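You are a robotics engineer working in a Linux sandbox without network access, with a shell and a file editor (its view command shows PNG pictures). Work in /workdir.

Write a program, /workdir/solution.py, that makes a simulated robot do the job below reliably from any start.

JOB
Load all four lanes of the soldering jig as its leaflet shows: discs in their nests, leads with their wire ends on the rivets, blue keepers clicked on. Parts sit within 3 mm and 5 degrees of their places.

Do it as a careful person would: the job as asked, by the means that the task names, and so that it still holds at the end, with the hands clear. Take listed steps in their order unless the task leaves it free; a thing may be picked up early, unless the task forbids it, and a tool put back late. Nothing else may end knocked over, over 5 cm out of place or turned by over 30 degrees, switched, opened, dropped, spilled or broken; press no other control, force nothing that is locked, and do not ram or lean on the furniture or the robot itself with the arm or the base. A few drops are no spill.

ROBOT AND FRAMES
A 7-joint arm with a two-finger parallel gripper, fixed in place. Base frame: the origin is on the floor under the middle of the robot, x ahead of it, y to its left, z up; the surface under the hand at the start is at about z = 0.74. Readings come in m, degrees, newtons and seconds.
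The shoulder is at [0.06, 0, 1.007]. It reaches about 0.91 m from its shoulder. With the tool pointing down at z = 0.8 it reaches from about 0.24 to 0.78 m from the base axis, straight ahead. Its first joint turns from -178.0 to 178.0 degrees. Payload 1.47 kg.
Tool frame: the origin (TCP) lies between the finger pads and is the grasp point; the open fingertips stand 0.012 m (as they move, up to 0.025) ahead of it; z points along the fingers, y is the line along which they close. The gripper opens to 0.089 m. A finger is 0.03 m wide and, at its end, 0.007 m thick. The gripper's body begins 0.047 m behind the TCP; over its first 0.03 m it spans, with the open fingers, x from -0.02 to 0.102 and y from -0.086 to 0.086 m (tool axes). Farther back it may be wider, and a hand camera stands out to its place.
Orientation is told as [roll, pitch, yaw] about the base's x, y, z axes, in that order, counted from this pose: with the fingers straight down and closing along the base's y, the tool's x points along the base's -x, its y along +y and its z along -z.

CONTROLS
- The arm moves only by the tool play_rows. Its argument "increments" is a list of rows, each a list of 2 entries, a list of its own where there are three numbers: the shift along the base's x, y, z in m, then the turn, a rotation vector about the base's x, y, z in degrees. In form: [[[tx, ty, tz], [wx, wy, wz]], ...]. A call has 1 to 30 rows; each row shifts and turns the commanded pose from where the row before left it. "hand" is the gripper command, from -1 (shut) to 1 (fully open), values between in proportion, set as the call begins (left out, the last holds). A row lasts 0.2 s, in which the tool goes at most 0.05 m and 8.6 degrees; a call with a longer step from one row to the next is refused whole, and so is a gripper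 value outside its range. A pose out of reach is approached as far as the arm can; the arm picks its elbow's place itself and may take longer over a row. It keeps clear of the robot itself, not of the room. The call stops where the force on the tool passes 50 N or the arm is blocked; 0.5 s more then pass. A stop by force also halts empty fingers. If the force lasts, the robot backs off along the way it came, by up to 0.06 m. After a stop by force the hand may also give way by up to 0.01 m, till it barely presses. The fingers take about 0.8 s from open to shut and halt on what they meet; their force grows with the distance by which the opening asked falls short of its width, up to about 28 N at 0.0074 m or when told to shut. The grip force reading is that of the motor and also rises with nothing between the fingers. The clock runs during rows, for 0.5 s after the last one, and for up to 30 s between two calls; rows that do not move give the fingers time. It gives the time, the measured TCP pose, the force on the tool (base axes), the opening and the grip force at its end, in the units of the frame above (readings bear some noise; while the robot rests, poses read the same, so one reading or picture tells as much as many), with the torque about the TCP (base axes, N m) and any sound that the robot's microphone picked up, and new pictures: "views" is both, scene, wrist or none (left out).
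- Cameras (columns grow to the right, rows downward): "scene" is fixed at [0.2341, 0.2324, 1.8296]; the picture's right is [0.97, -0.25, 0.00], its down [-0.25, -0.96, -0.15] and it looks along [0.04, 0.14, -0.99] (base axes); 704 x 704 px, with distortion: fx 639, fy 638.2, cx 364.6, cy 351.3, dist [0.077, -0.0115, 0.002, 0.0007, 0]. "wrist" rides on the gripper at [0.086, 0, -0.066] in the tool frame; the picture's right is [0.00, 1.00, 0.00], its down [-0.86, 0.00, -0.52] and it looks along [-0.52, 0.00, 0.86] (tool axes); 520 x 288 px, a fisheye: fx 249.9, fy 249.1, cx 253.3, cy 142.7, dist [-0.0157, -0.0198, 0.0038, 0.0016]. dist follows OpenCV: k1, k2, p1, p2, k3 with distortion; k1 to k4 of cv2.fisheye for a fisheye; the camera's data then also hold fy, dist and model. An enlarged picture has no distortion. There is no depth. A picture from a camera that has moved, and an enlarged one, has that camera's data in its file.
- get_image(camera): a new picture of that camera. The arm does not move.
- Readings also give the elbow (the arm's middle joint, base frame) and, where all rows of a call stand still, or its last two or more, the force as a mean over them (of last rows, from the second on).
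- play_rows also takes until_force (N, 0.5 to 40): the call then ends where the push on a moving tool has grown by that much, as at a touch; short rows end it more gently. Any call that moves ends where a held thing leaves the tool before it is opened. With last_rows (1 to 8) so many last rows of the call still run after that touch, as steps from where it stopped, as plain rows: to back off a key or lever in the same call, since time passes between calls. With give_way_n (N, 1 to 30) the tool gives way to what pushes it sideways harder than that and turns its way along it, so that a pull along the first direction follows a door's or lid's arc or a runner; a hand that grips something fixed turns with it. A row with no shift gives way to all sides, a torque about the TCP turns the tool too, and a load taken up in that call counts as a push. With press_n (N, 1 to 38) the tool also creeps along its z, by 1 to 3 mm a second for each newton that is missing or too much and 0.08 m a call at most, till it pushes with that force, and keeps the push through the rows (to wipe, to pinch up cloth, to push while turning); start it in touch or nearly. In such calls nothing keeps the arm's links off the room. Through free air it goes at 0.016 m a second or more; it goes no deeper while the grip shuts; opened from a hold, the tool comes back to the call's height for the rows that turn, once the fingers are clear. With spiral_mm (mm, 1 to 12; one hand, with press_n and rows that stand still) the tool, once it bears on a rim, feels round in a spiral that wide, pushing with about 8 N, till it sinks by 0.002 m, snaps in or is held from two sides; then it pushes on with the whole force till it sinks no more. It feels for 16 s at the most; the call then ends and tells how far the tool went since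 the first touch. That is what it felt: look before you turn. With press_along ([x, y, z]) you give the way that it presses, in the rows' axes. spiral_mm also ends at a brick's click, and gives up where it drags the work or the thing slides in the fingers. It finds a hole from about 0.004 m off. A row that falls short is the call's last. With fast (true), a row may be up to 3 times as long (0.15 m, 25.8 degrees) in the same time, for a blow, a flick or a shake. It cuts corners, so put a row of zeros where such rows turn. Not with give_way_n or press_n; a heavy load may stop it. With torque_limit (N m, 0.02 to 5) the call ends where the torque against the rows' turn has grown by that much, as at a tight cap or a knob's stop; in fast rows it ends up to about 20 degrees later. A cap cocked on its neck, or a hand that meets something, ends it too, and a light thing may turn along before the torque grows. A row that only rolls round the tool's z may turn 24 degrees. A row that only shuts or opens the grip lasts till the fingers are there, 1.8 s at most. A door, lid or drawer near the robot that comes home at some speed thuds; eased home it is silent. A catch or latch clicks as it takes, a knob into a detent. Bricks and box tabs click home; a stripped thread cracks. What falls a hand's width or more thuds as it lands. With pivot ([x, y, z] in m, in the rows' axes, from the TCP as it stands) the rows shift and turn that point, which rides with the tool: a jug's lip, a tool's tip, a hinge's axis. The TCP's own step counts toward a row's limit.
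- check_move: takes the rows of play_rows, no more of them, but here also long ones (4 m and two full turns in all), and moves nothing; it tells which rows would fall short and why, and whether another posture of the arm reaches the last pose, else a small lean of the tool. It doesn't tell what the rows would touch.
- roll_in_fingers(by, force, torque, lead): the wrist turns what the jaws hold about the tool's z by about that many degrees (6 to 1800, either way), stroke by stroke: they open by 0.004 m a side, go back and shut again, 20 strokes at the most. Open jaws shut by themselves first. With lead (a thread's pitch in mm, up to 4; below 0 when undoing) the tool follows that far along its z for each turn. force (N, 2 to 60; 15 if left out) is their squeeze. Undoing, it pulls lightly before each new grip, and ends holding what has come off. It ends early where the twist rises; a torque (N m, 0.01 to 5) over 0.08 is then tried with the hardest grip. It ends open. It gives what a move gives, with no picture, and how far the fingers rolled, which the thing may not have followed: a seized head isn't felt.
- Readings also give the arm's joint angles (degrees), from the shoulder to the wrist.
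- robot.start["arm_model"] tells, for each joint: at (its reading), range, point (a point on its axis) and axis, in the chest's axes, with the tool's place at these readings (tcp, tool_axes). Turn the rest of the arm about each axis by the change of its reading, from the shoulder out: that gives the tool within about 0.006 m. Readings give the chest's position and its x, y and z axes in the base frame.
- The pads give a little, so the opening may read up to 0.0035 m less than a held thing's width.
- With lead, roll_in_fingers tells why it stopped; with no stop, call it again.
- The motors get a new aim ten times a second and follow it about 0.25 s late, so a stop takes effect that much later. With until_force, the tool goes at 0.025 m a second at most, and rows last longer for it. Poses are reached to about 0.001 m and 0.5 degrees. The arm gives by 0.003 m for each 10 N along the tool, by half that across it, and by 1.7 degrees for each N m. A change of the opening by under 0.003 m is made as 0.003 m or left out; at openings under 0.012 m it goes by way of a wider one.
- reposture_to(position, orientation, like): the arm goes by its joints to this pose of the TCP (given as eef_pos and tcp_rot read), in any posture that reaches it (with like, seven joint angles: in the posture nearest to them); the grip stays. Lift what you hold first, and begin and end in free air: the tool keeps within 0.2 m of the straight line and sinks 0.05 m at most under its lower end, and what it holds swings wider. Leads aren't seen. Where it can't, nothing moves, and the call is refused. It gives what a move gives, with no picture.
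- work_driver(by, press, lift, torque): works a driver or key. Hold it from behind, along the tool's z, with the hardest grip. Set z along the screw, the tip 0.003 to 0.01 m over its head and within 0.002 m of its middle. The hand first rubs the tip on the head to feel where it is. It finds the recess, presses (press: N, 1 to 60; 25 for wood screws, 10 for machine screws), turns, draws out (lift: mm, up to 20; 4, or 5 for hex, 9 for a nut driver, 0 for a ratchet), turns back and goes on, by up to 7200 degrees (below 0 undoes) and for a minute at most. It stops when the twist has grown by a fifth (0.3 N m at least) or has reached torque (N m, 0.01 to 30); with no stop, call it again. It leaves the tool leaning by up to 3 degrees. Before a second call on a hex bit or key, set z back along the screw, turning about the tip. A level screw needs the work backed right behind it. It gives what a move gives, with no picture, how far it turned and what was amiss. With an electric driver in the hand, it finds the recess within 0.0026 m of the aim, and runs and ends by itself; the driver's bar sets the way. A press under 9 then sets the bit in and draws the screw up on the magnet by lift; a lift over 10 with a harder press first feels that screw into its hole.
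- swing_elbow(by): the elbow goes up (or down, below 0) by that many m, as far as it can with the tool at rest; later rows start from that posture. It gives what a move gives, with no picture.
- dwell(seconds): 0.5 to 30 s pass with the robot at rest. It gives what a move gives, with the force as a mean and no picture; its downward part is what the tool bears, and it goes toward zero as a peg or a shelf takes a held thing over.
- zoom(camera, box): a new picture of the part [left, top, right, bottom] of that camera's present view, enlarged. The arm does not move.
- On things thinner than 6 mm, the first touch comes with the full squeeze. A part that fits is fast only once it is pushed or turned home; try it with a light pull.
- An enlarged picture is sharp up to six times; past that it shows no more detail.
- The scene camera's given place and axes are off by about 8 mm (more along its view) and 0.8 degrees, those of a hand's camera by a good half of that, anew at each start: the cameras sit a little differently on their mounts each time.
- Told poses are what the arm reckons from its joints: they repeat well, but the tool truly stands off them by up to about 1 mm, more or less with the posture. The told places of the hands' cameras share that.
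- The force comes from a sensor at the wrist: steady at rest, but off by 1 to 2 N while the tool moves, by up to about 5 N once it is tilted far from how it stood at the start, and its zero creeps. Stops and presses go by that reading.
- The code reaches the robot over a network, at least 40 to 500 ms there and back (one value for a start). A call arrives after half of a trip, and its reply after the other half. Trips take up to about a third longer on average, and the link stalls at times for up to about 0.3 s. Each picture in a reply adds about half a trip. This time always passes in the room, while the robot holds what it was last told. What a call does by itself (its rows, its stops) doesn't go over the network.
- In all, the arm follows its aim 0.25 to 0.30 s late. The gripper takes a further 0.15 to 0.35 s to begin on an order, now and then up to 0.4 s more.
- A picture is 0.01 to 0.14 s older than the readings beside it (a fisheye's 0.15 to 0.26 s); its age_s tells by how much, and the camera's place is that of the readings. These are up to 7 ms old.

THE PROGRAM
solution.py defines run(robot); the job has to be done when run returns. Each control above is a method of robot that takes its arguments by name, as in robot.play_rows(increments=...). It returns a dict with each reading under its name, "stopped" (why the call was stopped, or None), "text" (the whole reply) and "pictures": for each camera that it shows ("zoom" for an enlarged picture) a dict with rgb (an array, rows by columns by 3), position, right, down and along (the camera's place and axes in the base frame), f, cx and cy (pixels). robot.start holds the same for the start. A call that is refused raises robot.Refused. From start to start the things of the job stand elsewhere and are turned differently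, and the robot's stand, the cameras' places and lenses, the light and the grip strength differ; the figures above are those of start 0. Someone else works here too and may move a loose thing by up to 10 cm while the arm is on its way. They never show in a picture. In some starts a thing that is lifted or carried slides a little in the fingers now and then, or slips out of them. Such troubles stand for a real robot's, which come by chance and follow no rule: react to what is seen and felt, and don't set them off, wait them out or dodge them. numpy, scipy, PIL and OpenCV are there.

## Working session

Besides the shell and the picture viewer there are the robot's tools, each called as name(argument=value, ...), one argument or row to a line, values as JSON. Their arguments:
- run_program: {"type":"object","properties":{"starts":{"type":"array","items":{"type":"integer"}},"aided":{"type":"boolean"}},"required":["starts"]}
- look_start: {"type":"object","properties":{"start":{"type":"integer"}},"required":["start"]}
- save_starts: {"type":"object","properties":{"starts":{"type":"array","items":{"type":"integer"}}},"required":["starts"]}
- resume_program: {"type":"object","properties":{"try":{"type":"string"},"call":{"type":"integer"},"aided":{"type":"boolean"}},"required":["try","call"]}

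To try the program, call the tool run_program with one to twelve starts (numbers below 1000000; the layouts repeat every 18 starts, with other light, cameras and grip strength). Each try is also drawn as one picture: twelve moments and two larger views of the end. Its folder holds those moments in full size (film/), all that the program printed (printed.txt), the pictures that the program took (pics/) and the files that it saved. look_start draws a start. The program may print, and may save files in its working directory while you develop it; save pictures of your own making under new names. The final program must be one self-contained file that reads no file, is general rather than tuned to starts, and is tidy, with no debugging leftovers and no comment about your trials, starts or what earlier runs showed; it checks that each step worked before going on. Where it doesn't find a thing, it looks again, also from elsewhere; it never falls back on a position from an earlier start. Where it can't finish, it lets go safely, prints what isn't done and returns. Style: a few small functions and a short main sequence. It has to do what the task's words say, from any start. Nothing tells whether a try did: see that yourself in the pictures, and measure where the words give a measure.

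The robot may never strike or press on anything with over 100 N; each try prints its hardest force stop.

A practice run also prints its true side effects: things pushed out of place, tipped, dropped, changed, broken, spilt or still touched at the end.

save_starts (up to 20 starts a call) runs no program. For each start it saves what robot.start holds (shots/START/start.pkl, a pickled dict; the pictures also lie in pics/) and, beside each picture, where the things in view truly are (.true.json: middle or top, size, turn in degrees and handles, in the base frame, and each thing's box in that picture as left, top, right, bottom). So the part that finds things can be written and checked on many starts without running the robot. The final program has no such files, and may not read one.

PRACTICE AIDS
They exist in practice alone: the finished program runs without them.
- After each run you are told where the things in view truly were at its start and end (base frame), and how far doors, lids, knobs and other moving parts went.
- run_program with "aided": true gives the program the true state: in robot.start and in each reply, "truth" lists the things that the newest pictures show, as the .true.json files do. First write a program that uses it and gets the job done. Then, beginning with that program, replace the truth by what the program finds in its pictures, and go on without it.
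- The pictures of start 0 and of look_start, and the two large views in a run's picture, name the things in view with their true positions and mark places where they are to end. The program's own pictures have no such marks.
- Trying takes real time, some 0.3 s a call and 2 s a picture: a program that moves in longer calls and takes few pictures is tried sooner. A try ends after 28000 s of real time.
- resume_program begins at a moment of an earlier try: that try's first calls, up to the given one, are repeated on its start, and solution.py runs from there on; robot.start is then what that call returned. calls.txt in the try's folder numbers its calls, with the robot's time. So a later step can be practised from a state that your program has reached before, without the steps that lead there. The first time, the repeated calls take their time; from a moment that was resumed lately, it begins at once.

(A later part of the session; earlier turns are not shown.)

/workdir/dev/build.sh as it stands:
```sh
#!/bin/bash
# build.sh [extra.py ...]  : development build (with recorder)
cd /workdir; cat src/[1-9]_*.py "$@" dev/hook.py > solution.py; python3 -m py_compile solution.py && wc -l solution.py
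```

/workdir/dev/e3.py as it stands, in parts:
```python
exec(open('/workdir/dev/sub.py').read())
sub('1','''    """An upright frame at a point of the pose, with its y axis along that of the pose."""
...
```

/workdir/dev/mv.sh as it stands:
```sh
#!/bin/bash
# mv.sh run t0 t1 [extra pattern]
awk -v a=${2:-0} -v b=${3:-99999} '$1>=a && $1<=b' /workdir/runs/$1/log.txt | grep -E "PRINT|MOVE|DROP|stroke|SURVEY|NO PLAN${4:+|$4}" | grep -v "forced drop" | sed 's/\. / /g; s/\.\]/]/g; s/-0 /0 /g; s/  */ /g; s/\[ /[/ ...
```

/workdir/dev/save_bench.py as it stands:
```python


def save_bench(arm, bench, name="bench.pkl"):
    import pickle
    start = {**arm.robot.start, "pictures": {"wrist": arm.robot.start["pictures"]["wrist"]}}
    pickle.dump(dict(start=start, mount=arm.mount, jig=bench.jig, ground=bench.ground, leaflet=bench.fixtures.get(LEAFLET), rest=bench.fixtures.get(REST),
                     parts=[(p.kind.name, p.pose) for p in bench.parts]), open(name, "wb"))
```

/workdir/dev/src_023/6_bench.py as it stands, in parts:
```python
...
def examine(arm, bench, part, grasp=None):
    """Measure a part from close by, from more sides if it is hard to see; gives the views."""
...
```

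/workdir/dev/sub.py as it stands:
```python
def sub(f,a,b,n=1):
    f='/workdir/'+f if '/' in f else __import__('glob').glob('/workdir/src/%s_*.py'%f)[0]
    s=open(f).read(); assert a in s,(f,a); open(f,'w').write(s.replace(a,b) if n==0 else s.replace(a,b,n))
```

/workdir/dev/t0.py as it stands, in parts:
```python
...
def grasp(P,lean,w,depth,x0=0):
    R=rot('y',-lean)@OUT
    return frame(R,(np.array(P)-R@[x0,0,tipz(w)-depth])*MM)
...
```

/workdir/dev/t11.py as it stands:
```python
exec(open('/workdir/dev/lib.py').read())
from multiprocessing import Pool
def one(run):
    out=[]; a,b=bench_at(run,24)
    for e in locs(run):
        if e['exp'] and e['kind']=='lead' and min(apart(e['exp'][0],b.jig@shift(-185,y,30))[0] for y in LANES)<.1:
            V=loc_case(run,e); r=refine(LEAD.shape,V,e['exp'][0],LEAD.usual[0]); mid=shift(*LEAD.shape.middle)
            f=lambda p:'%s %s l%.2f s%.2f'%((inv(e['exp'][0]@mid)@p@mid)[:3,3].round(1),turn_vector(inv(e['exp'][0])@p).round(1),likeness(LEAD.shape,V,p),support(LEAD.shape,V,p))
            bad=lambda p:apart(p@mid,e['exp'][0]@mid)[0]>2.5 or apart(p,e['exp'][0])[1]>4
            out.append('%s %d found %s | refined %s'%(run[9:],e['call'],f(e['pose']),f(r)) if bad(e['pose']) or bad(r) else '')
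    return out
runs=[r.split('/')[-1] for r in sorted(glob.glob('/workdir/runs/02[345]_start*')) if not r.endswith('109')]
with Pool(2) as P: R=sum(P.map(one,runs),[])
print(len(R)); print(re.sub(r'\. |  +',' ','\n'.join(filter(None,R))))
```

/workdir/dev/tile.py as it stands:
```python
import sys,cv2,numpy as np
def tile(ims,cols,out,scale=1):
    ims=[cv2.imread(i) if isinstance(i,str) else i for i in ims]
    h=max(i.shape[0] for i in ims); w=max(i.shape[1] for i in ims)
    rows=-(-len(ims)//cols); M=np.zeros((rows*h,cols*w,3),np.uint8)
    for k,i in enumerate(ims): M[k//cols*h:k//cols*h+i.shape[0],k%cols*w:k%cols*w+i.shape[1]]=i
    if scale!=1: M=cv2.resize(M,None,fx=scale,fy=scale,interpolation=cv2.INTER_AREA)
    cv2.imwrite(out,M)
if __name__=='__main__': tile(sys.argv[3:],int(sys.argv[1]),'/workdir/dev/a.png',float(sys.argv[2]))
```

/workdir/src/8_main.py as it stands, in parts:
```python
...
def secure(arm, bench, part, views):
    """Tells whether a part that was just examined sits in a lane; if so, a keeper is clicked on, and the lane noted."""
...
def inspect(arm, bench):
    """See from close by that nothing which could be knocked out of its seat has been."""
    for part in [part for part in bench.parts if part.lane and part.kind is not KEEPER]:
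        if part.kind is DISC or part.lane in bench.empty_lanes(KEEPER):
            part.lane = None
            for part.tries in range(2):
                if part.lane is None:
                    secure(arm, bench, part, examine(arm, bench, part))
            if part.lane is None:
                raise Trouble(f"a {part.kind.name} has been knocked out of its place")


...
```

```bash
cd /workdir && cat dev/lib.py
```

```text
import glob,pickle,json,sys,time,re
sys.path.insert(0,'/workdir/dev')
from tile import tile
exec(''.join(open(f).read() for f in sorted(glob.glob('/workdir/src/[1-9]_*.py'))))
np.set_printoptions(precision=2,suppress=True,linewidth=170)
def draw(view,rgb,things,count=900):
    im=(255*(rgb[:,:,::-1]/255.)**.8).astype('uint8').copy()
    for shape,pose,col in things:
        P,_,_=view.outline(shape,pose,count)
        for u in view.project(P): im[int(round(u[1])),int(round(u[0]))]=col
    return im
import os
def load_run(folder):
    folder=folder if folder.startswith('/') else '/workdir/runs/'+folder
    L=pickle.load(open(folder+'/calls.pkl','rb')); files=iter(sorted(glob.glob(folder+'/pics/*_zoom.png'),key=lambda f:int(f.split('/')[-1].split('_')[0])))
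    L[0][2]['pictures']['wrist']['rgb']=np.zeros((288,520,3),'uint8')
    for n,k,v in L:
        if n=='zoom': v['pictures']['zoom']['file']=next(files)
    return L
def picture(v):
    p=dict(v['pictures']['zoom']); p['rgb']=cv2.imread(p['file'])[:,:,::-1].copy(); return p
class Replay:
    Refused=ValueError
    def __init__(s,folder): s.L=load_run(folder); s.start=s.L[0][2]; s.i=0
    def __getattr__(s,n):
        def f(**k):
            s.i+=1; m,_,v=s.L[s.i]; assert m==n,(s.i,m,n)
            return {**v,'pictures':{'zoom':picture(v)}} if n=='zoom' else v
        return f
def views_of(L,mount=None):
    """call number -> view, with .rgb"""
    class R: start=L[0][2]
    a=Arm(R); out={}; w=89
    for i,(n,k,v) in enumerate(L):
        w=1000*v.get('width',w/1000)
        if n=='zoom':
            p=picture(v); out[i]=View(p,camera_pose(p)@inv(a.told_mount),a.told_mount if mount is None else mount,w); out[i].rgb=p['rgb']
    return a,out
def truth(n): return json.load(open(f'/workdir/shots/{n}/pics/000_scene.true.json'))['things']
def bench_of(n):
    d=pickle.load(open(f'/workdir/dev/bench{n}.pkl','rb'))
    class R: start=d['start']
    a=Arm(R); a.mount=d['mount']; b=Bench(d['jig'],a.chain.foot); b.ground=d['ground']; b.fixtures[LEAFLET]=d['leaflet']
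    if d['rest'] is not None: b.fixtures[REST]=d['rest']
    b.parts=[Part({k.name:k for k in (DISC,LEAD,KEEPER)}[k],p) for k,p in d['parts']]
    for p in b.parts:
        flat=lowered(p.kind,p.pose if p.kind is LEAD else righted(p.kind,p.pose,max(p.kind.stances,key=lambda s:s[2]@p.pose[2])),b.jig[2,3])
        if p.kind is not LEAD or flat[2,3]>p.pose[2,3]: p.pose=flat
    return a,b
def hmap(b):
    h=b.terrain(1).heights; im=cv2.applyColorMap(np.uint8(np.clip(h*3+30,0,255)*(h>=0)),cv2.COLORMAP_TURBO); return np.rot90(im[::-1][60:1060,200:900][::-1],1)[:,::-1].copy()
def pic(run,call):
    return f'/workdir/runs/{run}/pics/%03d_zoom.png'%call
KN={k.name:k for k in KINDS}
_runs={}
def loc_case(run,entry):
    """views of a recorded locate call"""
    if run not in _runs: _runs[run]=load_run(run)
    L=_runs[run]; views=[]
    class R: start=L[0][2]
    a=Arm(R)
    for call,camera,covers in entry['views']:
        p=picture(L[call][2]); w=next(1000*L[i][2]['width'] for i in range(call,-1,-1) if 'width' in L[i][2])
        v=View(p,camera_pose(p)@inv(a.told_mount),a.told_mount,w); v.camera=camera; v.rgb=p['rgb']; v.covers+=[(KN[n].shape,q) for n,q in covers]; views.append(v)
    return views
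def locs(run): return pickle.load(open(f'/workdir/runs/{run}/locs.pkl','rb'))
def show_loc(run,call,extra=()):
    e=[e for e in locs(run) if e['call']==call][-1]; V=loc_case(run,e); k=KN[e['kind']]
    T=[(k.shape,p,(0,255,255)) for p in e['exp']]+([(k.shape,e['pose'],(0,255,0))] if e['pose'] is not None else [])
    print(run,call,k.name,'exp',[round(likeness(k.shape,V,p),2) for p in e['exp']],'found',None if e['pose'] is None else round(likeness(k.shape,V,e['pose']),2))
    return [draw(v,v.rgb,T,500) for v in V]
def raw(run,call):
    if run not in _runs: _runs[run]=load_run(run)
    L=_runs[run]
    while L[call][0]!='zoom': call-=1
    return cv2.imread(L[call][2]['pictures']['zoom']['file'])
def bench_at(run,call):
    d=pickle.load(open(f'/workdir/runs/{run}/bench_%03d.pkl'%call,'rb'))
    class R: start=d['start']
    a=Arm(R); a.mount=d['mount']; b=Bench(d['jig'],a.chain.foot); b.ground=d['ground']
    if d['leaflet'] is not None: b.fixtures[LEAFLET]=d['leaflet']
    if d['rest'] is not None: b.fixtures[REST]=d['rest']
    b.parts=[Part(KN[k],p) for k,p in d['parts']]
    return a,b
def survey_views(run,call,mount,jig,n=4):
    """the n station views up to this call, newest pair first"""
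    if run not in _runs: _runs[run]=load_run(run)
    L=_runs[run]
    class R: start=L[0][2]
    a=Arm(R); idx=[i for i in range(call+1) if L[i][0]=='zoom'][-n:]; out=[]
    for pair in (idx[k:k+2] for k in range(0,n,2)):
        V=[]
        for i in pair:
            p=picture(L[i][2]); v=View(p,camera_pose(p)@inv(a.told_mount),mount,89); v.rgb=p['rgb']; V.append(v)
        seen=refine(JIG,V,jig,(0.15,0.15,0.3,2,2,1))
        for v in V: v.camera=jig@inv(seen)@v.camera
        out=V+out
    return out
def seated(b):
    for p in b.parts:
        for y in LANES:
            for s in p.kind.seats:
                if apart(p.pose,b.jig@shift(y=y)@s)[0]<0.01: p.lane=y
_bench_at=bench_at
def bench_at(run,call):
    a,b=_bench_at(run,call); seated(b)
    if LEAFLET in b.fixtures: b.ground[(b.relief([(LEAFLET,b.fixtures[LEAFLET])],30).heights>0)&(b.ground<0)]=0
    return a,b
def truths(v,b,name=''):
    t=v.get('truth') or []; t=t['things'] if isinstance(t,dict) else t
    return [(x['name'].split()[-1],place(inv(b.jig),1000*np.array(x['centre'])).round().astype(int).tolist(),int(wrap(x['yaw']-bearing(b.jig[:3,0]))),x['tilt']) for x in t if x['name'].endswith(name)]
def cases(kind=None,pat='019'):
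    out=[]
    for f in sorted(glob.glob(f'/workdir/runs/{pat}_start*/cases.pkl')):
        run=f.split('/')[-2]
        for c in pickle.load(open(f,'rb')):
            if kind in (None,c['kind']):
                c['run']=run; c['benchcall']=int(sorted(glob.glob(f'/workdir/runs/{run}/bench_*.pkl'))[0][-7:-4]); out.append(c)
    return out
def case_views(c,which='close'): return loc_case(c['run'],dict(views=c[which]))
def label(im,t): im=im.copy(); cv2.putText(im,str(t),(8,40),0,1.3,(0,255,255),3); return im
```

```bash
cd /workdir && export OMP_NUM_THREADS=1 OPENBLAS_NUM_THREADS=1 && sed -i "s/a,b=bench_at(run,24)/a,b=bench_at(run,int(sorted(glob.glob(f'\/workdir\/runs\/{run}\/bench_*.pkl'))[0][-7:-4]))/" dev/t11.py && time python3 dev/t11.py
```

```text
109
105 254 found [-0.3 -1.2 0.2] [-0  0.1 0 ] l0.66 s0.76 | refined [-4.4 -1.3 -5.1] [ 0  0.1 -0 ] l0.37 s0.64
107 226 found [-0.6 0.6 -2.9] [-0  1 -0.] l0.65 s0.86 | refined [-0.6 0.6 -2.9] [-0  1 -0.] l0.65 s0.86
108 243 found [-0.1 -0.1 0.4] [10.8 -0.1 -0.1] l0.68 s0.80 | refined [-0  -0.1 0.3] [ 0  0.1 -0.1] l0.61 s0.78
115 203 found [-1.1 -1.5 0.2] [-0  -0.1 -0 ] l0.71 s0.78 | refined [-4.2 -1.5 -4.8] [ 0  0.3 -0.1] l0.42 s0.67
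115 278 found [-1.2 -1.6 0.1] [ 0  0.2 -0.1] l0.67 s0.84 | refined [-2.5 -1.6 -5.1] [-0  1.6 -0.6] l0.22 s0.55
115 303 found [-0.6 -1.3 1.1] [-0  -0.1 0.1] l0.70 s0.81 | refined [-1.5 -1.3 -4.2] [-0  1.6 -0.6] l0.24 s0.58
116 354 found [ 0.7 -0.9 0 ] [-38.1 0.2 -0 ] l0.67 s0.82 | refined [ 0.5 -0.9 0 ] [ 0  0.2 -0 ] l0.61 s0.83
116 386 found [-0.4 -0.8 -5.8] [-0  1.5 -0.2] l0.71 s0.94 | refined [-0.4 -0.8 -5.8] [-0  1.5 -0.2] l0.71 s0.94
116 423 found [ -0.7 -0.6 -10.2] [ 0  3.7 -0.2] l0.69 s0.96 | refined [-0.3 -0.5 -5.3] [ 0  1.8 -0.2] l0.69 s0.95
116 435 found [ -0.4 -0.5 -10 ] [0  3.6 0.3] l0.72 s0.94 | refined [ 0.1 -0.5 -4.3] [0  0.8 0.3] l0.69 s0.96
116 447 found [ 0.2 -0.7 -5.2] [0  1.9 0 ] l0.67 s0.94 | refined [ 0.2 -0.7 -5.2] [0  1.9 0 ] l0.67 s0.94
117 257 found [ 0.2 0  -0.8] [-6.2 0.4 -0.2] l0.68 s0.80 | refined [ 0.1 0  -0.8] [ 0  0.3 -0.2] l0.61 s0.81
117 344 found [-0.4 0.1 -7.6] [0  2.4 0.2] l0.63 s0.79 | refined [-0.4 0.1 -7.6] [0  2.4 0.2] l0.63 s0.79
117 380 found [-0.3 0.3 -5.6] [ 0  1.7 -0.1] l0.64 s0.89 | refined [-0.3 0.3 -5.6] [ 0  1.7 -0.1] l0.64 s0.89
118 188 found [-1.2 -1.4 -0.4] [-0  0.2 0 ] l0.66 s0.81 | refined [-2.3 -1.4 -0.6] [-0  -0.9 -0.1] l0.59 s0.64
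118 216 found [-0.2 -1.2 -0.3] [ 7  0.4 -0.1] l0.74 s0.86 | refined [-0.5 -1.1 -0.3] [ 0  0.4 -0.1] l0.67 s0.85
123 313 found [ -0.5 -0.6 -10.4] [-0  3.5 0 ] l0.63 s0.81 | refined [-0.1 -0.5 -7 ] [0  2.4 0.1] l0.63 s0.85
123 325 found [-0.8 -0.4 -8.9] [ 0  3.1 -0.1] l0.67 s0.91 | refined [-0.6 -0.3 -5.3] [ 0  1.9 -0.1] l0.64 s0.88
123 337 found [-0.7 -0.5 -9.3] [ 0  3.2 -0.1] l0.64 s0.86 | refined [-0.3 -0.3 -4.5] [0  1.5 0 ] l0.61 s0.87
123 373 found [-1  -0.6 -8.1] [0  2.4 0.2] l0.64 s0.84 | refined [-1  -0.6 -8.1] [0  2.4 0.2] l0.64 s0.84
real	0m10.411s
user	0m16.931s
sys	0m1.002s
```

```bash
cd /workdir && cat > /tmp/e.py <<'EOF'
exec(open('/workdir/dev/sub.py').read())
sub('8', '''            part.lane = None
            for part.tries in range(2):
                if part.lane is None:
                    secure(arm, bench, part, examine(arm, bench, part))
''', '''            part.lane, grasp = None, min(part.kind.grasps, key=lambda grasp: grasp.cost)
            for part.tries in range(2):
                if part.lane is None:
                    secure(arm, bench, part, examine(arm, bench, part, grasp))
''')
EOF
python3 /tmp/e.py && dev/build.sh dev/save_bench.py dev/trace.py && cp -r src dev/src_026
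```

```text
1655 solution.py
```

run_program(
  starts=[124,126,127,128,129,130,131,132,133,134,135,136],
)

```text
start 124: the program ran to its end; ended at 1227 s after 705 calls; force stops 0; side effects: none; picture: runs/026_start124/film.png
truly, at the start (base frame, m): black holder disc middle [0.491, 0.281, 0.751], turned 129.0 degrees; straight holder lead middle [0.138, 0.573, 0.766], turned -45.0 degrees; black holder disc middle [0.464, 0.233, 0.751], turned -179.0 degrees; straight holder lead middle [0.167, 0.544, 0.766], turned -45.0 degrees; black holder disc middle [0.697, 0.368, 0.751], turned -69.0 degrees; straight holder lead middle [0.197, 0.514, 0.766], turned -45.0 degrees; black holder disc middle [0.578, 0.33, 0.751], turned 170.0 degrees; straight holder lead middle [0.327, 0.504, 0.754], turned 124.0 degrees; blue keeper middle [0.475, 0.129, 0.747], turned 61.0 degrees; blue keeper middle [0.405, 0.085, 0.747], turned -4.0 degrees; blue keeper middle [0.399, 0.171, 0.747], turned 16.0 degrees; blue keeper middle [0.603, 0.245, 0.747], turned -106.0 degrees; lead rest middle [0.157, 0.504, 0.754], turned -45.0 degrees; yellow tray middle [-0.095, 0.661, 0.755], turned -45.0 degrees
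truly, at the end (base frame, m): black holder disc middle [0.445, 0.489, 0.773], turned -134.0 degrees; straight holder lead middle [0.331, 0.376, 0.77], turned -45.0 degrees; black holder disc middle [0.482, 0.453, 0.773], turned -135.0 degrees; straight holder lead middle [0.368, 0.339, 0.77], turned -45.0 degrees; black holder disc middle [0.518, 0.416, 0.773], turned -135.0 degrees; straight holder lead middle [0.404, 0.302, 0.77], turned -45.0 degrees; black holder disc middle [0.409, 0.526, 0.773], turned -136.0 degrees; straight holder lead middle [0.294, 0.412, 0.77], turned -45.0 degrees; blue keeper middle [0.383, 0.426, 0.785], turned 135.0 degrees; blue keeper middle [0.456, 0.353, 0.785], turned -45.0 degrees; blue keeper middle [0.419, 0.39, 0.785], turned 135.0 degrees; blue keeper middle [0.346, 0.463, 0.785], turned 135.0 degrees; leaflet middle [0.567, 0.658, 0.873], turned -48.0 degrees; lead rest middle [0.157, 0.504, 0.754], turned -45.0 degrees
Setback: the disc could not be lifted cleanly.
Setback: the lead did not go into its place.
Setback: the keeper slipped out of the fingers.
All four lanes are loaded.
sim 1226 cpu 236 calls 706 pics 144

start 126: the program ran to its end; ended at 891 s after 545 calls; force stops 0; side effects: none; picture: runs/026_start126/film.png
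truly, at the start (base frame, m): black holder disc middle [0.526, 0.209, 0.751], turned 67.0 degrees; straight holder lead middle [0.176, 0.591, 0.766], turned -42.0 degrees; black holder disc middle [0.74, 0.362, 0.751], turned -137.0 degrees; straight holder lead middle [0.138, 0.669, 0.747], turned -54.0 degrees; black holder disc middle [0.665, 0.253, 0.751], turned 74.0 degrees; straight holder lead middle [0.239, 0.535, 0.766], turned -42.0 degrees; black holder disc middle [0.452, 0.179, 0.751], turned -72.0 degrees; straight holder lead middle [0.441, 0.484, 0.755], turned -130.0 degrees; blue keeper middle [0.686, 0.389, 0.747], turned -43.0 degrees; blue keeper middle [0.578, 0.244, 0.747], turned -45.0 degrees; blue keeper middle [0.458, 0.254, 0.747], turned 61.0 degrees; blue keeper middle [0.641, 0.317, 0.747], turned -54.0 degrees; lead rest middle [0.199, 0.522, 0.754], turned -42.0 degrees
truly, at the end (base frame, m): black holder disc middle [0.554, 0.451, 0.773], turned -136.0 degrees; straight holder lead middle [0.366, 0.411, 0.77], turned -45.0 degrees; black holder disc middle [0.444, 0.562, 0.773], turned -135.0 degrees; straight holder lead middle [0.404, 0.374, 0.77], turned -45.0 degrees; black holder disc middle [0.481, 0.525, 0.773], turned -135.0 degrees; straight holder lead middle [0.33, 0.448, 0.77], turned -45.0 degrees; black holder disc middle [0.518, 0.487, 0.773], turned -135.0 degrees; straight holder lead middle [0.441, 0.337, 0.77], turned -45.0 degrees; blue keeper middle [0.418, 0.462, 0.785], turned 135.0 degrees; blue keeper middle [0.455, 0.425, 0.785], turned 135.0 degrees; blue keeper middle [0.491, 0.388, 0.785], turned 135.0 degrees; blue keeper middle [0.381, 0.499, 0.785], turned 135.0 degrees
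Setback: the lead does not sit in its place.
Setback: the lead does not sit in its place.
All four lanes are loaded.
sim 891 cpu 214 calls 546 pics 117

start 127: the program ran to its end; ended at 904 s after 526 calls; force stops 0; side effects: none; picture: runs/026_start127/film.png
truly, at the start (base frame, m): black holder disc middle [0.49, 0.246, 0.751], turned 169.0 degrees; straight holder lead middle [0.212, 0.632, 0.766], turned -45.0 degrees; black holder disc middle [0.769, 0.386, 0.751], turned 5.0 degrees; straight holder lead middle [0.242, 0.603, 0.766], turned -45.0 degrees; black holder disc middle [0.622, 0.42, 0.751], turned -54.0 degrees; straight holder lead middle [0.199, 0.697, 0.747], turned -44.0 degrees; black holder disc middle [0.56, 0.166, 0.751], turned 179.0 degrees; straight holder lead middle [0.378, 0.57, 0.756], turned 125.0 degrees; blue keeper middle [0.695, 0.321, 0.747], turned -63.0 degrees; blue keeper middle [0.519, 0.197, 0.747], turned 49.0 degrees; blue keeper middle [0.649, 0.286, 0.747], turned 176.0 degrees; blue keeper middle [0.551, 0.307, 0.747], turned 145.0 degrees; lead rest middle [0.232, 0.563, 0.754], turned -45.0 degrees
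truly, at the end (base frame, m): black holder disc middle [0.515, 0.559, 0.773], turned -135.0 degrees; straight holder lead middle [0.439, 0.409, 0.77], turned -45.0 degrees; black holder disc middle [0.589, 0.485, 0.773], turned -135.0 degrees; straight holder lead middle [0.475, 0.372, 0.77], turned -45.0 degrees; black holder disc middle [0.552, 0.522, 0.773], turned -135.0 degrees; straight holder lead middle [0.402, 0.446, 0.77], turned -45.0 degrees; black holder disc middle [0.479, 0.596, 0.773], turned -135.0 degrees; straight holder lead middle [0.365, 0.483, 0.77], turned -45.0 degrees; blue keeper middle [0.416, 0.534, 0.785], turned -45.0 degrees; blue keeper middle [0.527, 0.424, 0.785], turned 135.0 degrees; blue keeper middle [0.49, 0.46, 0.785], turned 135.0 degrees; blue keeper middle [0.453, 0.497, 0.785], turned 135.0 degrees
Setback: the disc slipped out of the fingers.
All four lanes are loaded.
sim 903 cpu 213 calls 527 pics 105

start 128: the program ran to its end; ended at 1185 s after 565 calls; force stops 0; side effects: jig lead on the floor; picture: runs/026_start128/film.png
truly, at the start (base frame, m): black holder disc middle [0.713, 0.261, 0.751], turned -62.0 degrees; straight holder lead middle [0.14, 0.551, 0.747], turned 136.0 degrees; black holder disc middle [0.49, 0.038, 0.751], turned 68.0 degrees; straight holder lead middle [0.203, 0.508, 0.766], turned -45.0 degrees; black holder disc middle [0.65, 0.242, 0.751], turned -86.0 degrees; straight holder lead middle [0.232, 0.478, 0.766], turned -45.0 degrees; black holder disc middle [0.346, 0.104, 0.751], turned 67.0 degrees; straight holder lead middle [0.33, 0.424, 0.757], turned 151.0 degrees; blue keeper middle [0.553, 0.098, 0.747], turned 162.0 degrees; blue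 keeper middle [0.462, 0.081, 0.747], turned 63.0 degrees; blue keeper middle [0.278, 0.164, 0.747], turned 48.0 degrees; blue keeper middle [0.442, 0.157, 0.747], turned 151.0 degrees
truly, at the end (base frame, m): black holder disc middle [0.554, 0.38, 0.773], turned -137.0 degrees; straight holder lead middle [0.331, 0.377, 0.77], turned -45.0 degrees; black holder disc middle [0.48, 0.453, 0.773], turned -135.0 degrees; straight holder lead middle [0.403, 0.303, 0.77], turned -45.0 degrees; black holder disc middle [0.443, 0.49, 0.773], turned -135.0 degrees; straight holder lead middle [0.441, 0.266, 0.77], turned -45.0 degrees; black holder disc middle [0.518, 0.416, 0.773], turned -134.0 degrees; straight holder lead middle [0.393, -0.159, 0.007], turned -140.0 degrees; blue keeper middle [0.553, 0.098, 0.747], turned 162.0 degrees; blue keeper middle [0.462, 0.081, 0.747], turned 63.0 degrees; blue keeper middle [0.278, 0.164, 0.747], turned 48.0 degrees; blue keeper middle [0.442, 0.157, 0.747], turned 151.0 degrees; lead rest middle [0.193, 0.468, 0.754], turned -45.0 degrees
Setback: the lead slipped out of the fingers.
Setback: the lead slipped out of the fingers.
Setback: no loose lead was found.
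Setback: no loose lead was found.
Setback: no loose lead was found.
Setback: no loose lead was found.
Setback: no loose lead was found.
Setback: no loose lead was found.
Setback: no loose lead was found.
Setback: no loose lead was found.
Not loaded: 1 lead(s), 4 keeper(s).
sim 1185 cpu 420 calls 566 pics 176

start 129: the program ran to its end; ended at 940 s after 511 calls; force stops 0; side effects: none; picture: runs/026_start129/film.png
truly, at the start (base frame, m): black holder disc middle [0.428, -0.315, 0.751], turned -26.0 degrees; straight holder lead middle [0.399, 0.199, 0.766], turned -88.0 degrees; black holder disc middle [0.589, -0.311, 0.751], turned -103.0 degrees; straight holder lead middle [0.434, 0.268, 0.747], turned -97.0 degrees; black holder disc middle [0.234, -0.318, 0.751], turned 27.0 degrees; straight holder lead middle [0.402, 0.115, 0.766], turned -88.0 degrees; black holder disc middle [0.516, -0.277, 0.751], turned -136.0 degrees; straight holder lead middle [0.483, 0.028, 0.747], turned 87.0 degrees; blue keeper middle [0.484, -0.369, 0.747], turned -17.0 degrees; blue keeper middle [0.401, -0.256, 0.747], turned -142.0 degrees; blue keeper middle [0.325, -0.251, 0.747], turned -38.0 degrees; blue keeper middle [0.327, -0.349, 0.747], turned 151.0 degrees; lead rest middle [0.366, 0.135, 0.754], turned -88.0 degrees; leaflet middle [0.771, -0.164, 0.873], turned -93.0 degrees
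truly, at the end (base frame, m): black holder disc middle [0.561, -0.172, 0.773], turned 180.0 degrees; straight holder lead middle [0.399, -0.12, 0.77], turned -90.0 degrees; black holder disc middle [0.56, -0.016, 0.773], turned 180.0 degrees; straight holder lead middle [0.4, -0.173, 0.77], turned -90.0 degrees; black holder disc middle [0.561, -0.121, 0.773], turned -179.0 degrees; straight holder lead middle [0.4, -0.068, 0.77], turned -90.0 degrees; black holder disc middle [0.56, -0.068, 0.773], turned -180.0 degrees; straight holder lead middle [0.399, -0.016, 0.77], turned -90.0 degrees; blue keeper middle [0.472, -0.017, 0.785], turned 90.0 degrees; blue keeper middle [0.472, -0.173, 0.785], turned 90.0 degrees; blue keeper middle [0.472, -0.121, 0.785], turned 90.0 degrees; blue keeper middle [0.472, -0.069, 0.785], turned 90.0 degrees
All four lanes are loaded.
sim 939 cpu 166 calls 512 pics 95

start 130: the program ran to its end; ended at 874 s after 532 calls; force stops 0; side effects: none; picture: runs/026_start130/film.png
truly, at the start (base frame, m): black holder disc middle [0.523, -0.185, 0.751], turned -6.0 degrees; straight holder lead middle [0.464, 0.385, 0.757], turned -84.0 degrees; black holder disc middle [0.289, -0.143, 0.751], turned -49.0 degrees; straight holder lead middle [0.509, 0.313, 0.766], turned -90.0 degrees; black holder disc middle [0.493, -0.273, 0.751], turned -118.0 degrees; straight holder lead middle [0.466, -0.062, 0.756], turned -178.0 degrees; black holder disc middle [0.654, -0.058, 0.751], turned -112.0 degrees; straight holder lead middle [0.512, 0.182, 0.747], turned -97.0 degrees; blue keeper middle [0.371, -0.255, 0.747], turned 86.0 degrees; blue keeper middle [0.374, -0.182, 0.747], turned -99.0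 degrees; blue keeper middle [0.319, -0.206, 0.747], turned -103.0 degrees; blue keeper middle [0.583, -0.178, 0.747], turned -160.0 degrees
truly, at the end (base frame, m): black holder disc middle [0.61, 0.031, 0.773], turned 180.0 degrees; straight holder lead middle [0.45, 0.032, 0.77], turned -90.0 degrees; black holder disc middle [0.61, -0.02, 0.773], turned 180.0 degrees; straight holder lead middle [0.449, -0.021, 0.77], turned -90.0 degrees; black holder disc middle [0.61, 0.084, 0.773], turned 180.0 degrees; straight holder lead middle [0.45, -0.073, 0.77], turned -90.0 degrees; black holder disc middle [0.61, -0.073, 0.773], turned 180.0 degrees; straight holder lead middle [0.45, 0.083, 0.77], turned -90.0 degrees; blue keeper middle [0.522, 0.083, 0.785], turned 90.0 degrees; blue keeper middle [0.522, -0.021, 0.785], turned 90.0 degrees; blue keeper middle [0.522, -0.073, 0.785], turned 90.0 degrees; blue keeper middle [0.522, 0.031, 0.785], turned 90.0 degrees
Setback: the lead does not sit in its place.
All four lanes are loaded.
sim 874 cpu 214 calls 533 pics 111

start 131: the program ran to its end; ended at 976 s after 541 calls; force stops 0; side effects: none; picture: runs/026_start131/film.png
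truly, at the start (base frame, m): black holder disc middle [0.237, 0.203, 0.751], turned -162.0 degrees; straight holder lead middle [0.471, 0.704, 0.755], turned -92.0 degrees; black holder disc middle [0.394, 0.13, 0.751], turned -147.0 degrees; straight holder lead middle [0.463, 0.625, 0.766], turned -105.0 degrees; black holder disc middle [0.427, 0.067, 0.751], turned 96.0 degrees; straight holder lead middle [0.452, 0.584, 0.766], turned -105.0 degrees; black holder disc middle [0.718, 0.104, 0.751], turned -109.0 degrees; straight holder lead middle [0.437, 0.386, 0.757], turned 8.0 degrees; blue keeper middle [0.61, 0.133, 0.747], turned -63.0 degrees; blue keeper middle [0.51, 0.224, 0.747], turned 165.0 degrees; blue keeper middle [0.49, 0.136, 0.747], turned -55.0 degrees; blue keeper middle [0.324, 0.119, 0.747], turned -120.0 degrees; lead rest middle [0.423, 0.614, 0.754], turned -105.0 degrees
truly, at the end (base frame, m): black holder disc middle [0.56, 0.381, 0.773], turned 180.0 degrees; straight holder lead middle [0.4, 0.329, 0.77], turned -90.0 degrees; black holder disc middle [0.56, 0.33, 0.773], turned -180.0 degrees; straight holder lead middle [0.4, 0.381, 0.77], turned -90.0 degrees; black holder disc middle [0.561, 0.434, 0.773], turned -180.0 degrees; straight holder lead middle [0.4, 0.277, 0.77], turned -90.0 degrees; black holder disc middle [0.561, 0.277, 0.773], turned 179.0 degrees; straight holder lead middle [0.399, 0.434, 0.77], turned -90.0 degrees; blue keeper middle [0.472, 0.433, 0.785], turned 90.0 degrees; blue keeper middle [0.472, 0.277, 0.785], turned -90.0 degrees; blue keeper middle [0.472, 0.329, 0.785], turned 90.0 degrees; blue keeper middle [0.472, 0.381, 0.785], turned 90.0 degrees
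All four lanes are loaded.
sim 976 cpu 210 calls 542 pics 99

start 132: the program ran to its end; ended at 944 s after 568 calls; force stops 0; side effects: none; picture: runs/026_start132/film.png
truly, at the start (base frame, m): black holder disc middle [0.718, 0.342, 0.751], turned -59.0 degrees; straight holder lead middle [0.317, 0.435, 0.747], turned 138.0 degrees; black holder disc middle [0.486, 0.086, 0.751], turned 27.0 degrees; straight holder lead middle [0.171, 0.571, 0.761], turned 125.0 degrees; black holder disc middle [0.609, 0.272, 0.751], turned -79.0 degrees; straight holder lead middle [0.234, 0.529, 0.766], turned -46.0 degrees; black holder disc middle [0.54, 0.067, 0.751], turned -34.0 degrees; straight holder lead middle [0.263, 0.498, 0.766], turned -46.0 degrees; blue keeper middle [0.654, 0.333, 0.747], turned -33.0 degrees; blue keeper middle [0.687, 0.395, 0.747], turned 140.0 degrees; blue keeper middle [0.626, 0.193, 0.747], turned 147.0 degrees; blue keeper middle [0.512, 0.142, 0.747], turned 112.0 degrees
truly, at the end (base frame, m): black holder disc middle [0.59, 0.415, 0.773], turned -135.0 degrees; straight holder lead middle [0.365, 0.412, 0.77], turned -45.0 degrees; black holder disc middle [0.516, 0.488, 0.773], turned -135.0 degrees; straight holder lead middle [0.439, 0.339, 0.77], turned -45.0 degrees; black holder disc middle [0.553, 0.452, 0.773], turned -135.0 degrees; straight holder lead middle [0.402, 0.375, 0.77], turned -45.0 degrees; black holder disc middle [0.479, 0.526, 0.773], turned -135.0 degrees; straight holder lead middle [0.476, 0.302, 0.77], turned -45.0 degrees; blue keeper middle [0.416, 0.463, 0.785], turned 136.0 degrees; blue keeper middle [0.527, 0.353, 0.785], turned 135.0 degrees; blue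 keeper middle [0.453, 0.426, 0.785], turned 135.0 degrees; blue keeper middle [0.49, 0.39, 0.785], turned 135.0 degrees
Setback: the disc could not be lifted cleanly.
All four lanes are loaded.
sim 943 cpu 190 calls 569 pics 109

start 133: the program ran to its end; ended at 1138 s after 556 calls; force stops 0; side effects: none; picture: runs/026_start133/film.png
truly, at the start (base frame, m): black holder disc middle [0.564, -0.187, 0.751], turned -140.0 degrees; straight holder lead middle [0.378, 0.248, 0.766], turned -89.0 degrees; black holder disc middle [0.687, -0.281, 0.751], turned -55.0 degrees; straight holder lead middle [0.379, 0.206, 0.766], turned -89.0 degrees; black holder disc middle [0.379, -0.318, 0.751], turned -35.0 degrees; straight holder lead middle [0.38, 0.164, 0.766], turned -89.0 degrees; black holder disc middle [0.455, -0.287, 0.751], turned -143.0 degrees; straight holder lead middle [0.371, 0.0, 0.757], turned -23.0 degrees; blue keeper middle [0.462, -0.215, 0.747], turned 158.0 degrees; blue keeper middle [0.243, -0.239, 0.747], turned 69.0 degrees; blue keeper middle [0.53, -0.256, 0.747], turned 111.0 degrees; blue keeper middle [0.373, -0.235, 0.747], turned -135.0 degrees; lead rest middle [0.344, 0.184, 0.754], turned -89.0 degrees; leaflet middle [0.746, 0.041, 0.873], turned -89.0 degrees
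truly, at the end (base frame, m): black holder disc middle [0.561, 0.033, 0.773], turned 180.0 degrees; straight holder lead middle [0.4, -0.123, 0.77], turned -90.0 degrees; black holder disc middle [0.561, -0.123, 0.773], turned -180.0 degrees; straight holder lead middle [0.4, -0.071, 0.77], turned -90.0 degrees; black holder disc middle [0.561, -0.071, 0.773], turned -180.0 degrees; straight holder lead middle [0.4, -0.018, 0.77], turned -90.0 degrees; black holder disc middle [0.561, -0.019, 0.773], turned 180.0 degrees; straight holder lead middle [0.399, 0.033, 0.77], turned -90.0 degrees; blue keeper middle [0.472, -0.071, 0.785], turned 90.0 degrees; blue keeper middle [0.472, -0.019, 0.785], turned 90.0 degrees; blue keeper middle [0.472, 0.033, 0.785], turned 91.0 degrees; blue keeper middle [0.472, -0.123, 0.785], turned -90.0 degrees; leaflet middle [0.746, 0.041, 0.873], turned -89.0 degrees; lead rest middle [0.344, 0.184, 0.754], turned -89.0 degrees
Setback: there is no free way for the arm.
Setback: there is no free way for the arm.
All four lanes are loaded.
sim 1137 cpu 175 calls 557 pics 113

start 134: the program ran to its end; ended at 860 s after 512 calls; force stops 0; side effects: none; picture: runs/026_start134/film.png
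truly, at the start (base frame, m): black holder disc middle [0.717, 0.306, 0.751], turned -153.0 degrees; straight holder lead middle [0.252, 0.763, 0.747], turned -43.0 degrees; black holder disc middle [0.598, 0.388, 0.751], turned 64.0 degrees; straight holder lead middle [0.275, 0.674, 0.766], turned -39.0 degrees; black holder disc middle [0.519, 0.289, 0.751], turned 172.0 degrees; straight holder lead middle [0.308, 0.647, 0.766], turned -39.0 degrees; black holder disc middle [0.732, 0.4, 0.751], turned 40.0 degrees; straight holder lead middle [0.34, 0.621, 0.766], turned -39.0 degrees; blue keeper middle [0.634, 0.234, 0.747], turned 4.0 degrees; blue keeper middle [0.513, 0.166, 0.747], turned 167.0 degrees; blue keeper middle [0.629, 0.339, 0.747], turned 37.0 degrees; blue keeper middle [0.577, 0.188, 0.747], turned -94.0 degrees; lead rest middle [0.269, 0.633, 0.754], turned -39.0 degrees
truly, at the end (base frame, m): black holder disc middle [0.479, 0.597, 0.773], turned -135.0 degrees; straight holder lead middle [0.365, 0.483, 0.77], turned -45.0 degrees; black holder disc middle [0.589, 0.486, 0.773], turned -135.0 degrees; straight holder lead middle [0.439, 0.41, 0.77], turned -45.0 degrees; black holder disc middle [0.515, 0.559, 0.773], turned -135.0 degrees; straight holder lead middle [0.403, 0.446, 0.77], turned -45.0 degrees; black holder disc middle [0.552, 0.522, 0.773], turned -135.0 degrees; straight holder lead middle [0.476, 0.373, 0.77], turned -45.0 degrees; blue keeper middle [0.527, 0.424, 0.785], turned 135.0 degrees; blue keeper middle [0.49, 0.46, 0.785], turned 135.0 degrees; blue keeper middle [0.416, 0.534, 0.785], turned 135.0 degrees; blue keeper middle [0.453, 0.497, 0.785], turned 135.0 degrees
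All four lanes are loaded.
sim 859 cpu 167 calls 513 pics 95

start 135: the program ran to its end; ended at 1125 s after 650 calls; force stops 0; side effects: none; picture: runs/026_start135/film.png
truly, at the start (base frame, m): black holder disc middle [0.588, 0.231, 0.751], turned -67.0 degrees; straight holder lead middle [0.395, 0.471, 0.765], turned -23.0 degrees; black holder disc middle [0.574, 0.296, 0.751], turned -128.0 degrees; straight holder lead middle [0.145, 0.657, 0.747], turned 138.0 degrees; black holder disc middle [0.673, 0.37, 0.751], turned 117.0 degrees; straight holder lead middle [0.227, 0.531, 0.766], turned -40.0 degrees; black holder disc middle [0.626, 0.341, 0.751], turned 62.0 degrees; straight holder lead middle [0.259, 0.504, 0.766], turned -40.0 degrees; blue keeper middle [0.455, 0.261, 0.747], turned -143.0 degrees; blue keeper middle [0.679, 0.293, 0.747], turned 11.0 degrees; blue keeper middle [0.44, 0.156, 0.747], turned -180.0 degrees; blue keeper middle [0.484, 0.215, 0.747], turned -30.0 degrees; lead rest middle [0.189, 0.518, 0.754], turned -40.0 degrees
truly, at the end (base frame, m): black holder disc middle [0.481, 0.524, 0.773], turned -135.0 degrees; straight holder lead middle [0.33, 0.448, 0.77], turned -45.0 degrees; black holder disc middle [0.554, 0.45, 0.773], turned -135.0 degrees; straight holder lead middle [0.367, 0.411, 0.77], turned -45.0 degrees; black holder disc middle [0.443, 0.561, 0.773], turned -135.0 degrees; straight holder lead middle [0.403, 0.374, 0.77], turned -45.0 degrees; black holder disc middle [0.518, 0.488, 0.773], turned -135.0 degrees; straight holder lead middle [0.441, 0.337, 0.77], turned -45.0 degrees; blue keeper middle [0.418, 0.462, 0.785], turned 135.0 degrees; blue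 keeper middle [0.381, 0.499, 0.785], turned 135.0 degrees; blue keeper middle [0.455, 0.425, 0.785], turned 135.0 degrees; blue keeper middle [0.491, 0.388, 0.785], turned 135.0 degrees
Setback: the lead slipped out of the fingers.
Setback: the lead slipped out of the fingers.
Setback: a lead has been knocked out of its place.
All four lanes are loaded.
sim 1124 cpu 306 calls 651 pics 147

start 136: the program ran to its end; ended at 1011 s after 538 calls; force stops 0; side effects: none; picture: runs/026_start136/film.png
truly, at the start (base frame, m): black holder disc middle [0.611, -0.28, 0.751], turned 109.0 degrees; straight holder lead middle [0.453, 0.308, 0.766], turned -90.0 degrees; black holder disc middle [0.419, -0.223, 0.751], turned 175.0 degrees; straight holder lead middle [0.472, 0.365, 0.747], turned 85.0 degrees; black holder disc middle [0.375, -0.144, 0.751], turned 101.0 degrees; straight holder lead middle [0.453, 0.224, 0.766], turned -90.0 degrees; black holder disc middle [0.529, -0.286, 0.751], turned -112.0 degrees; straight holder lead middle [0.431, 0.13, 0.752], turned 81.0 degrees; blue keeper middle [0.426, -0.164, 0.747], turned -113.0 degrees; blue keeper middle [0.538, -0.233, 0.747], turned 7.0 degrees; blue keeper middle [0.555, -0.168, 0.747], turned -61.0 degrees; blue keeper middle [0.311, -0.249, 0.747], turned 71.0 degrees; lead rest middle [0.417, 0.245, 0.754], turned -90.0 degrees; yellow tray middle [0.35, 0.535, 0.755], turned -90.0 degrees
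truly, at the end (base frame, m): black holder disc middle [0.61, 0.031, 0.773], turned 180.0 degrees; straight holder lead middle [0.45, -0.021, 0.77], turned -90.0 degrees; black holder disc middle [0.61, -0.021, 0.773], turned 180.0 degrees; straight holder lead middle [0.45, 0.031, 0.77], turned -90.0 degrees; black holder disc middle [0.609, -0.073, 0.773], turned -180.0 degrees; straight holder lead middle [0.449, -0.073, 0.77], turned -90.0 degrees; black holder disc middle [0.609, 0.083, 0.773], turned 179.0 degrees; straight holder lead middle [0.45, 0.083, 0.77], turned -90.0 degrees; blue keeper middle [0.522, -0.073, 0.785], turned -90.0 degrees; blue keeper middle [0.522, 0.083, 0.785], turned 90.0 degrees; blue keeper middle [0.522, 0.031, 0.785], turned 90.0 degrees; blue keeper middle [0.522, -0.021, 0.785], turned 90.0 degrees
Setback: the lead slipped out of the fingers.
All four lanes are loaded.
sim 1010 cpu 204 calls 539 pics 110
```

```bash
cd /workdir && dev/mv.sh 026_start128 0 700 "picked|hold|call" | tail -50
```

```text
 36.3 SURVEY #23 llllkkkkdddd
 59.6 MOVE disc c1.3 o14 lane None t0>0 from [116 -278 0] to [-34 -217]
 72.4 picked w 28.1 [-0.3 0 0.3] [-0.1 0.2 0]
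 81.7 call 38  {'until_force': 3} stopped in row 8: the force on the tool [0.5842, 0.2007, 0.7806] [-0.3, 0.0, 0.8] None
 94.8 MOVE disc c0.0 o14 lane 78 t0>0 from [56 -246 0] to [84 77]
 106.7 picked w 28.1 [0 0 0.2] [0.1 0 -0.2]
 112.8 hold #57 [-0.4 0 -1] [0 0 0.9] w 28.1
 138.8 MOVE disc c0.0 o14 lane 26 t0>0 from [-194 -273 0] to [85 25]
 152.0 picked w 28.1 [0 0 0] [0 -0.2 -0.1]
 158.4 hold #84 [-0.8 0.4 -0.8] [0 0 -0.6] w 28.1
 163.2 call 86  {'until_force': 3} stopped in row 8: the force on the tool [0.4865, 0.4586, 0.8007] [-0.3, -0.4, 0.6] None
 185.3 MOVE disc c0.0 o14 lane -26 t0>0 from [-249 -124 0] to [85 -26]
 197.0 picked w 28.1 [-0.1 0 0.1] [-0.1 0 -0.1]
 205.2 hold #112 [-1 0.8 -1.1] [0 0 -0.9] w 28.1
 210.1 call 114  {'until_force': 3} stopped in row 8: the force on the tool [0.5227, 0.422, 0.801] [-0.4, -0.2, 0.4] None
 230.5 MOVE disc c0.0 o14 lane -78 t0>0 from [-36 -217 0] to [84 -77]
 242.8 picked w 28.1 [-0.2 0 0.3] [0.1 -0.1 -0.2]
 245.9 hold #139 [0.6 0.3 -0.9] [0 0 -0.1] w 28.1
 272.2 SURVEY #159 llllkkkkDDDD
 289.6 MOVE lead c0.1 o14 lane -78 t0>0 from [-182 218 26] to [-185 -77]
 301.5 picked w 9.2 [0.2 0 0] [-0.1 -0.2 -0.2]
 305.1 hold #173 [0 0.8 0] [0 0 -0.1] w 9.2
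 309.7 call 175  {'until_force': 3} stopped in row 8: the force on the tool [0.4162, 0.2415, 0.7909] [-0.2, 0.1, 0.2] None
 329.1 MOVE lead c0.1 o14 lane -26 t0>0 from [-182 260 26] to [-185 -25]
 340.9 picked w 9.2 [-0.2 0 0.2] [0.2 0 -0.1]
 344.5 hold #198 [0 0.4 0] [0 0 0] w 9.2
 348.1 call 200  {'until_force': 3} stopped in row 5: the force on the tool [0.3802, 0.2794, 0.8015] [-0.3, 0.2, -0.3] None
 353.2 call 203  {'until_force': 3} stopped in row 8: the force on the tool [0.3788, 0.2792, 0.7911] [-0.2, 0.2, 0.2] None
 374.5 MOVE lead c1.8 o14 lane None t4>1 from [68 143 10] to [147 -188]
 389.9 picked w 9.6 [0 0 0.1] [-0.1 0.1 -0.1]
 392.9 call 225  {} stopped in row 11: the held thing left t [0.4999, 0.3451, 0.8392] [-0.2, -0.3, 0.1] None
 392.9 !! the lead slipped out of the fingers.
 434.9 SURVEY #247 LLlkkkkDDDDl
 451.0 MOVE lead c5.0 o14 lane None t139>1 from [113 -56 21] to [-15 -167]
 466.2 picked w 9.2 [-0.2 0 -0.1] [0.4 -0.1 0]
 475.7 call 261  {} stopped in row 9: the held thing left th [0.4345, 0.171, 0.8533] [-0.2, 1.1, 0.4] thud
 475.7 !! the lead slipped out of the fingers.
 477.1 call 262  {} None [0.4348, 0.1714, 0.8939] [-0.2, 0.9, 0.4] thud
 540.1 SURVEY #287 LLlkkkkDDDD
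 572.1 MOVE lead c2.5 o14 lane None t1>1 from [29 337 10] to [-62 -167]
 590.2 picked w 23.2 [-0.4 0 -0.4] [0 -0.4 0.3]
 610.2 call 312  {'until_force': 3} stopped in row 8: the force on the tool [0.4878, 0.1987, 0.7715] [-0.5, 0.0, 0.6] None
 622.2 MOVE lead c0.1 o14 lane 78 t1>0 from [-64 -165 10] to [-185 77]
 635.0 picked w 9.2 [0.2 0 -0.2] [0 0 0]
 638.7 hold #329 [0 0.1 0] [0 0 0.2] w 9.2
 643.3 call 331  {'until_force': 3} stopped in row 8: the force on the tool [0.3061, 0.3526, 0.7901] [-0.3, 0.1, 0.5] None
 655.0 NO PLAN lead 4
 655.0 !! no loose lead was found.
```

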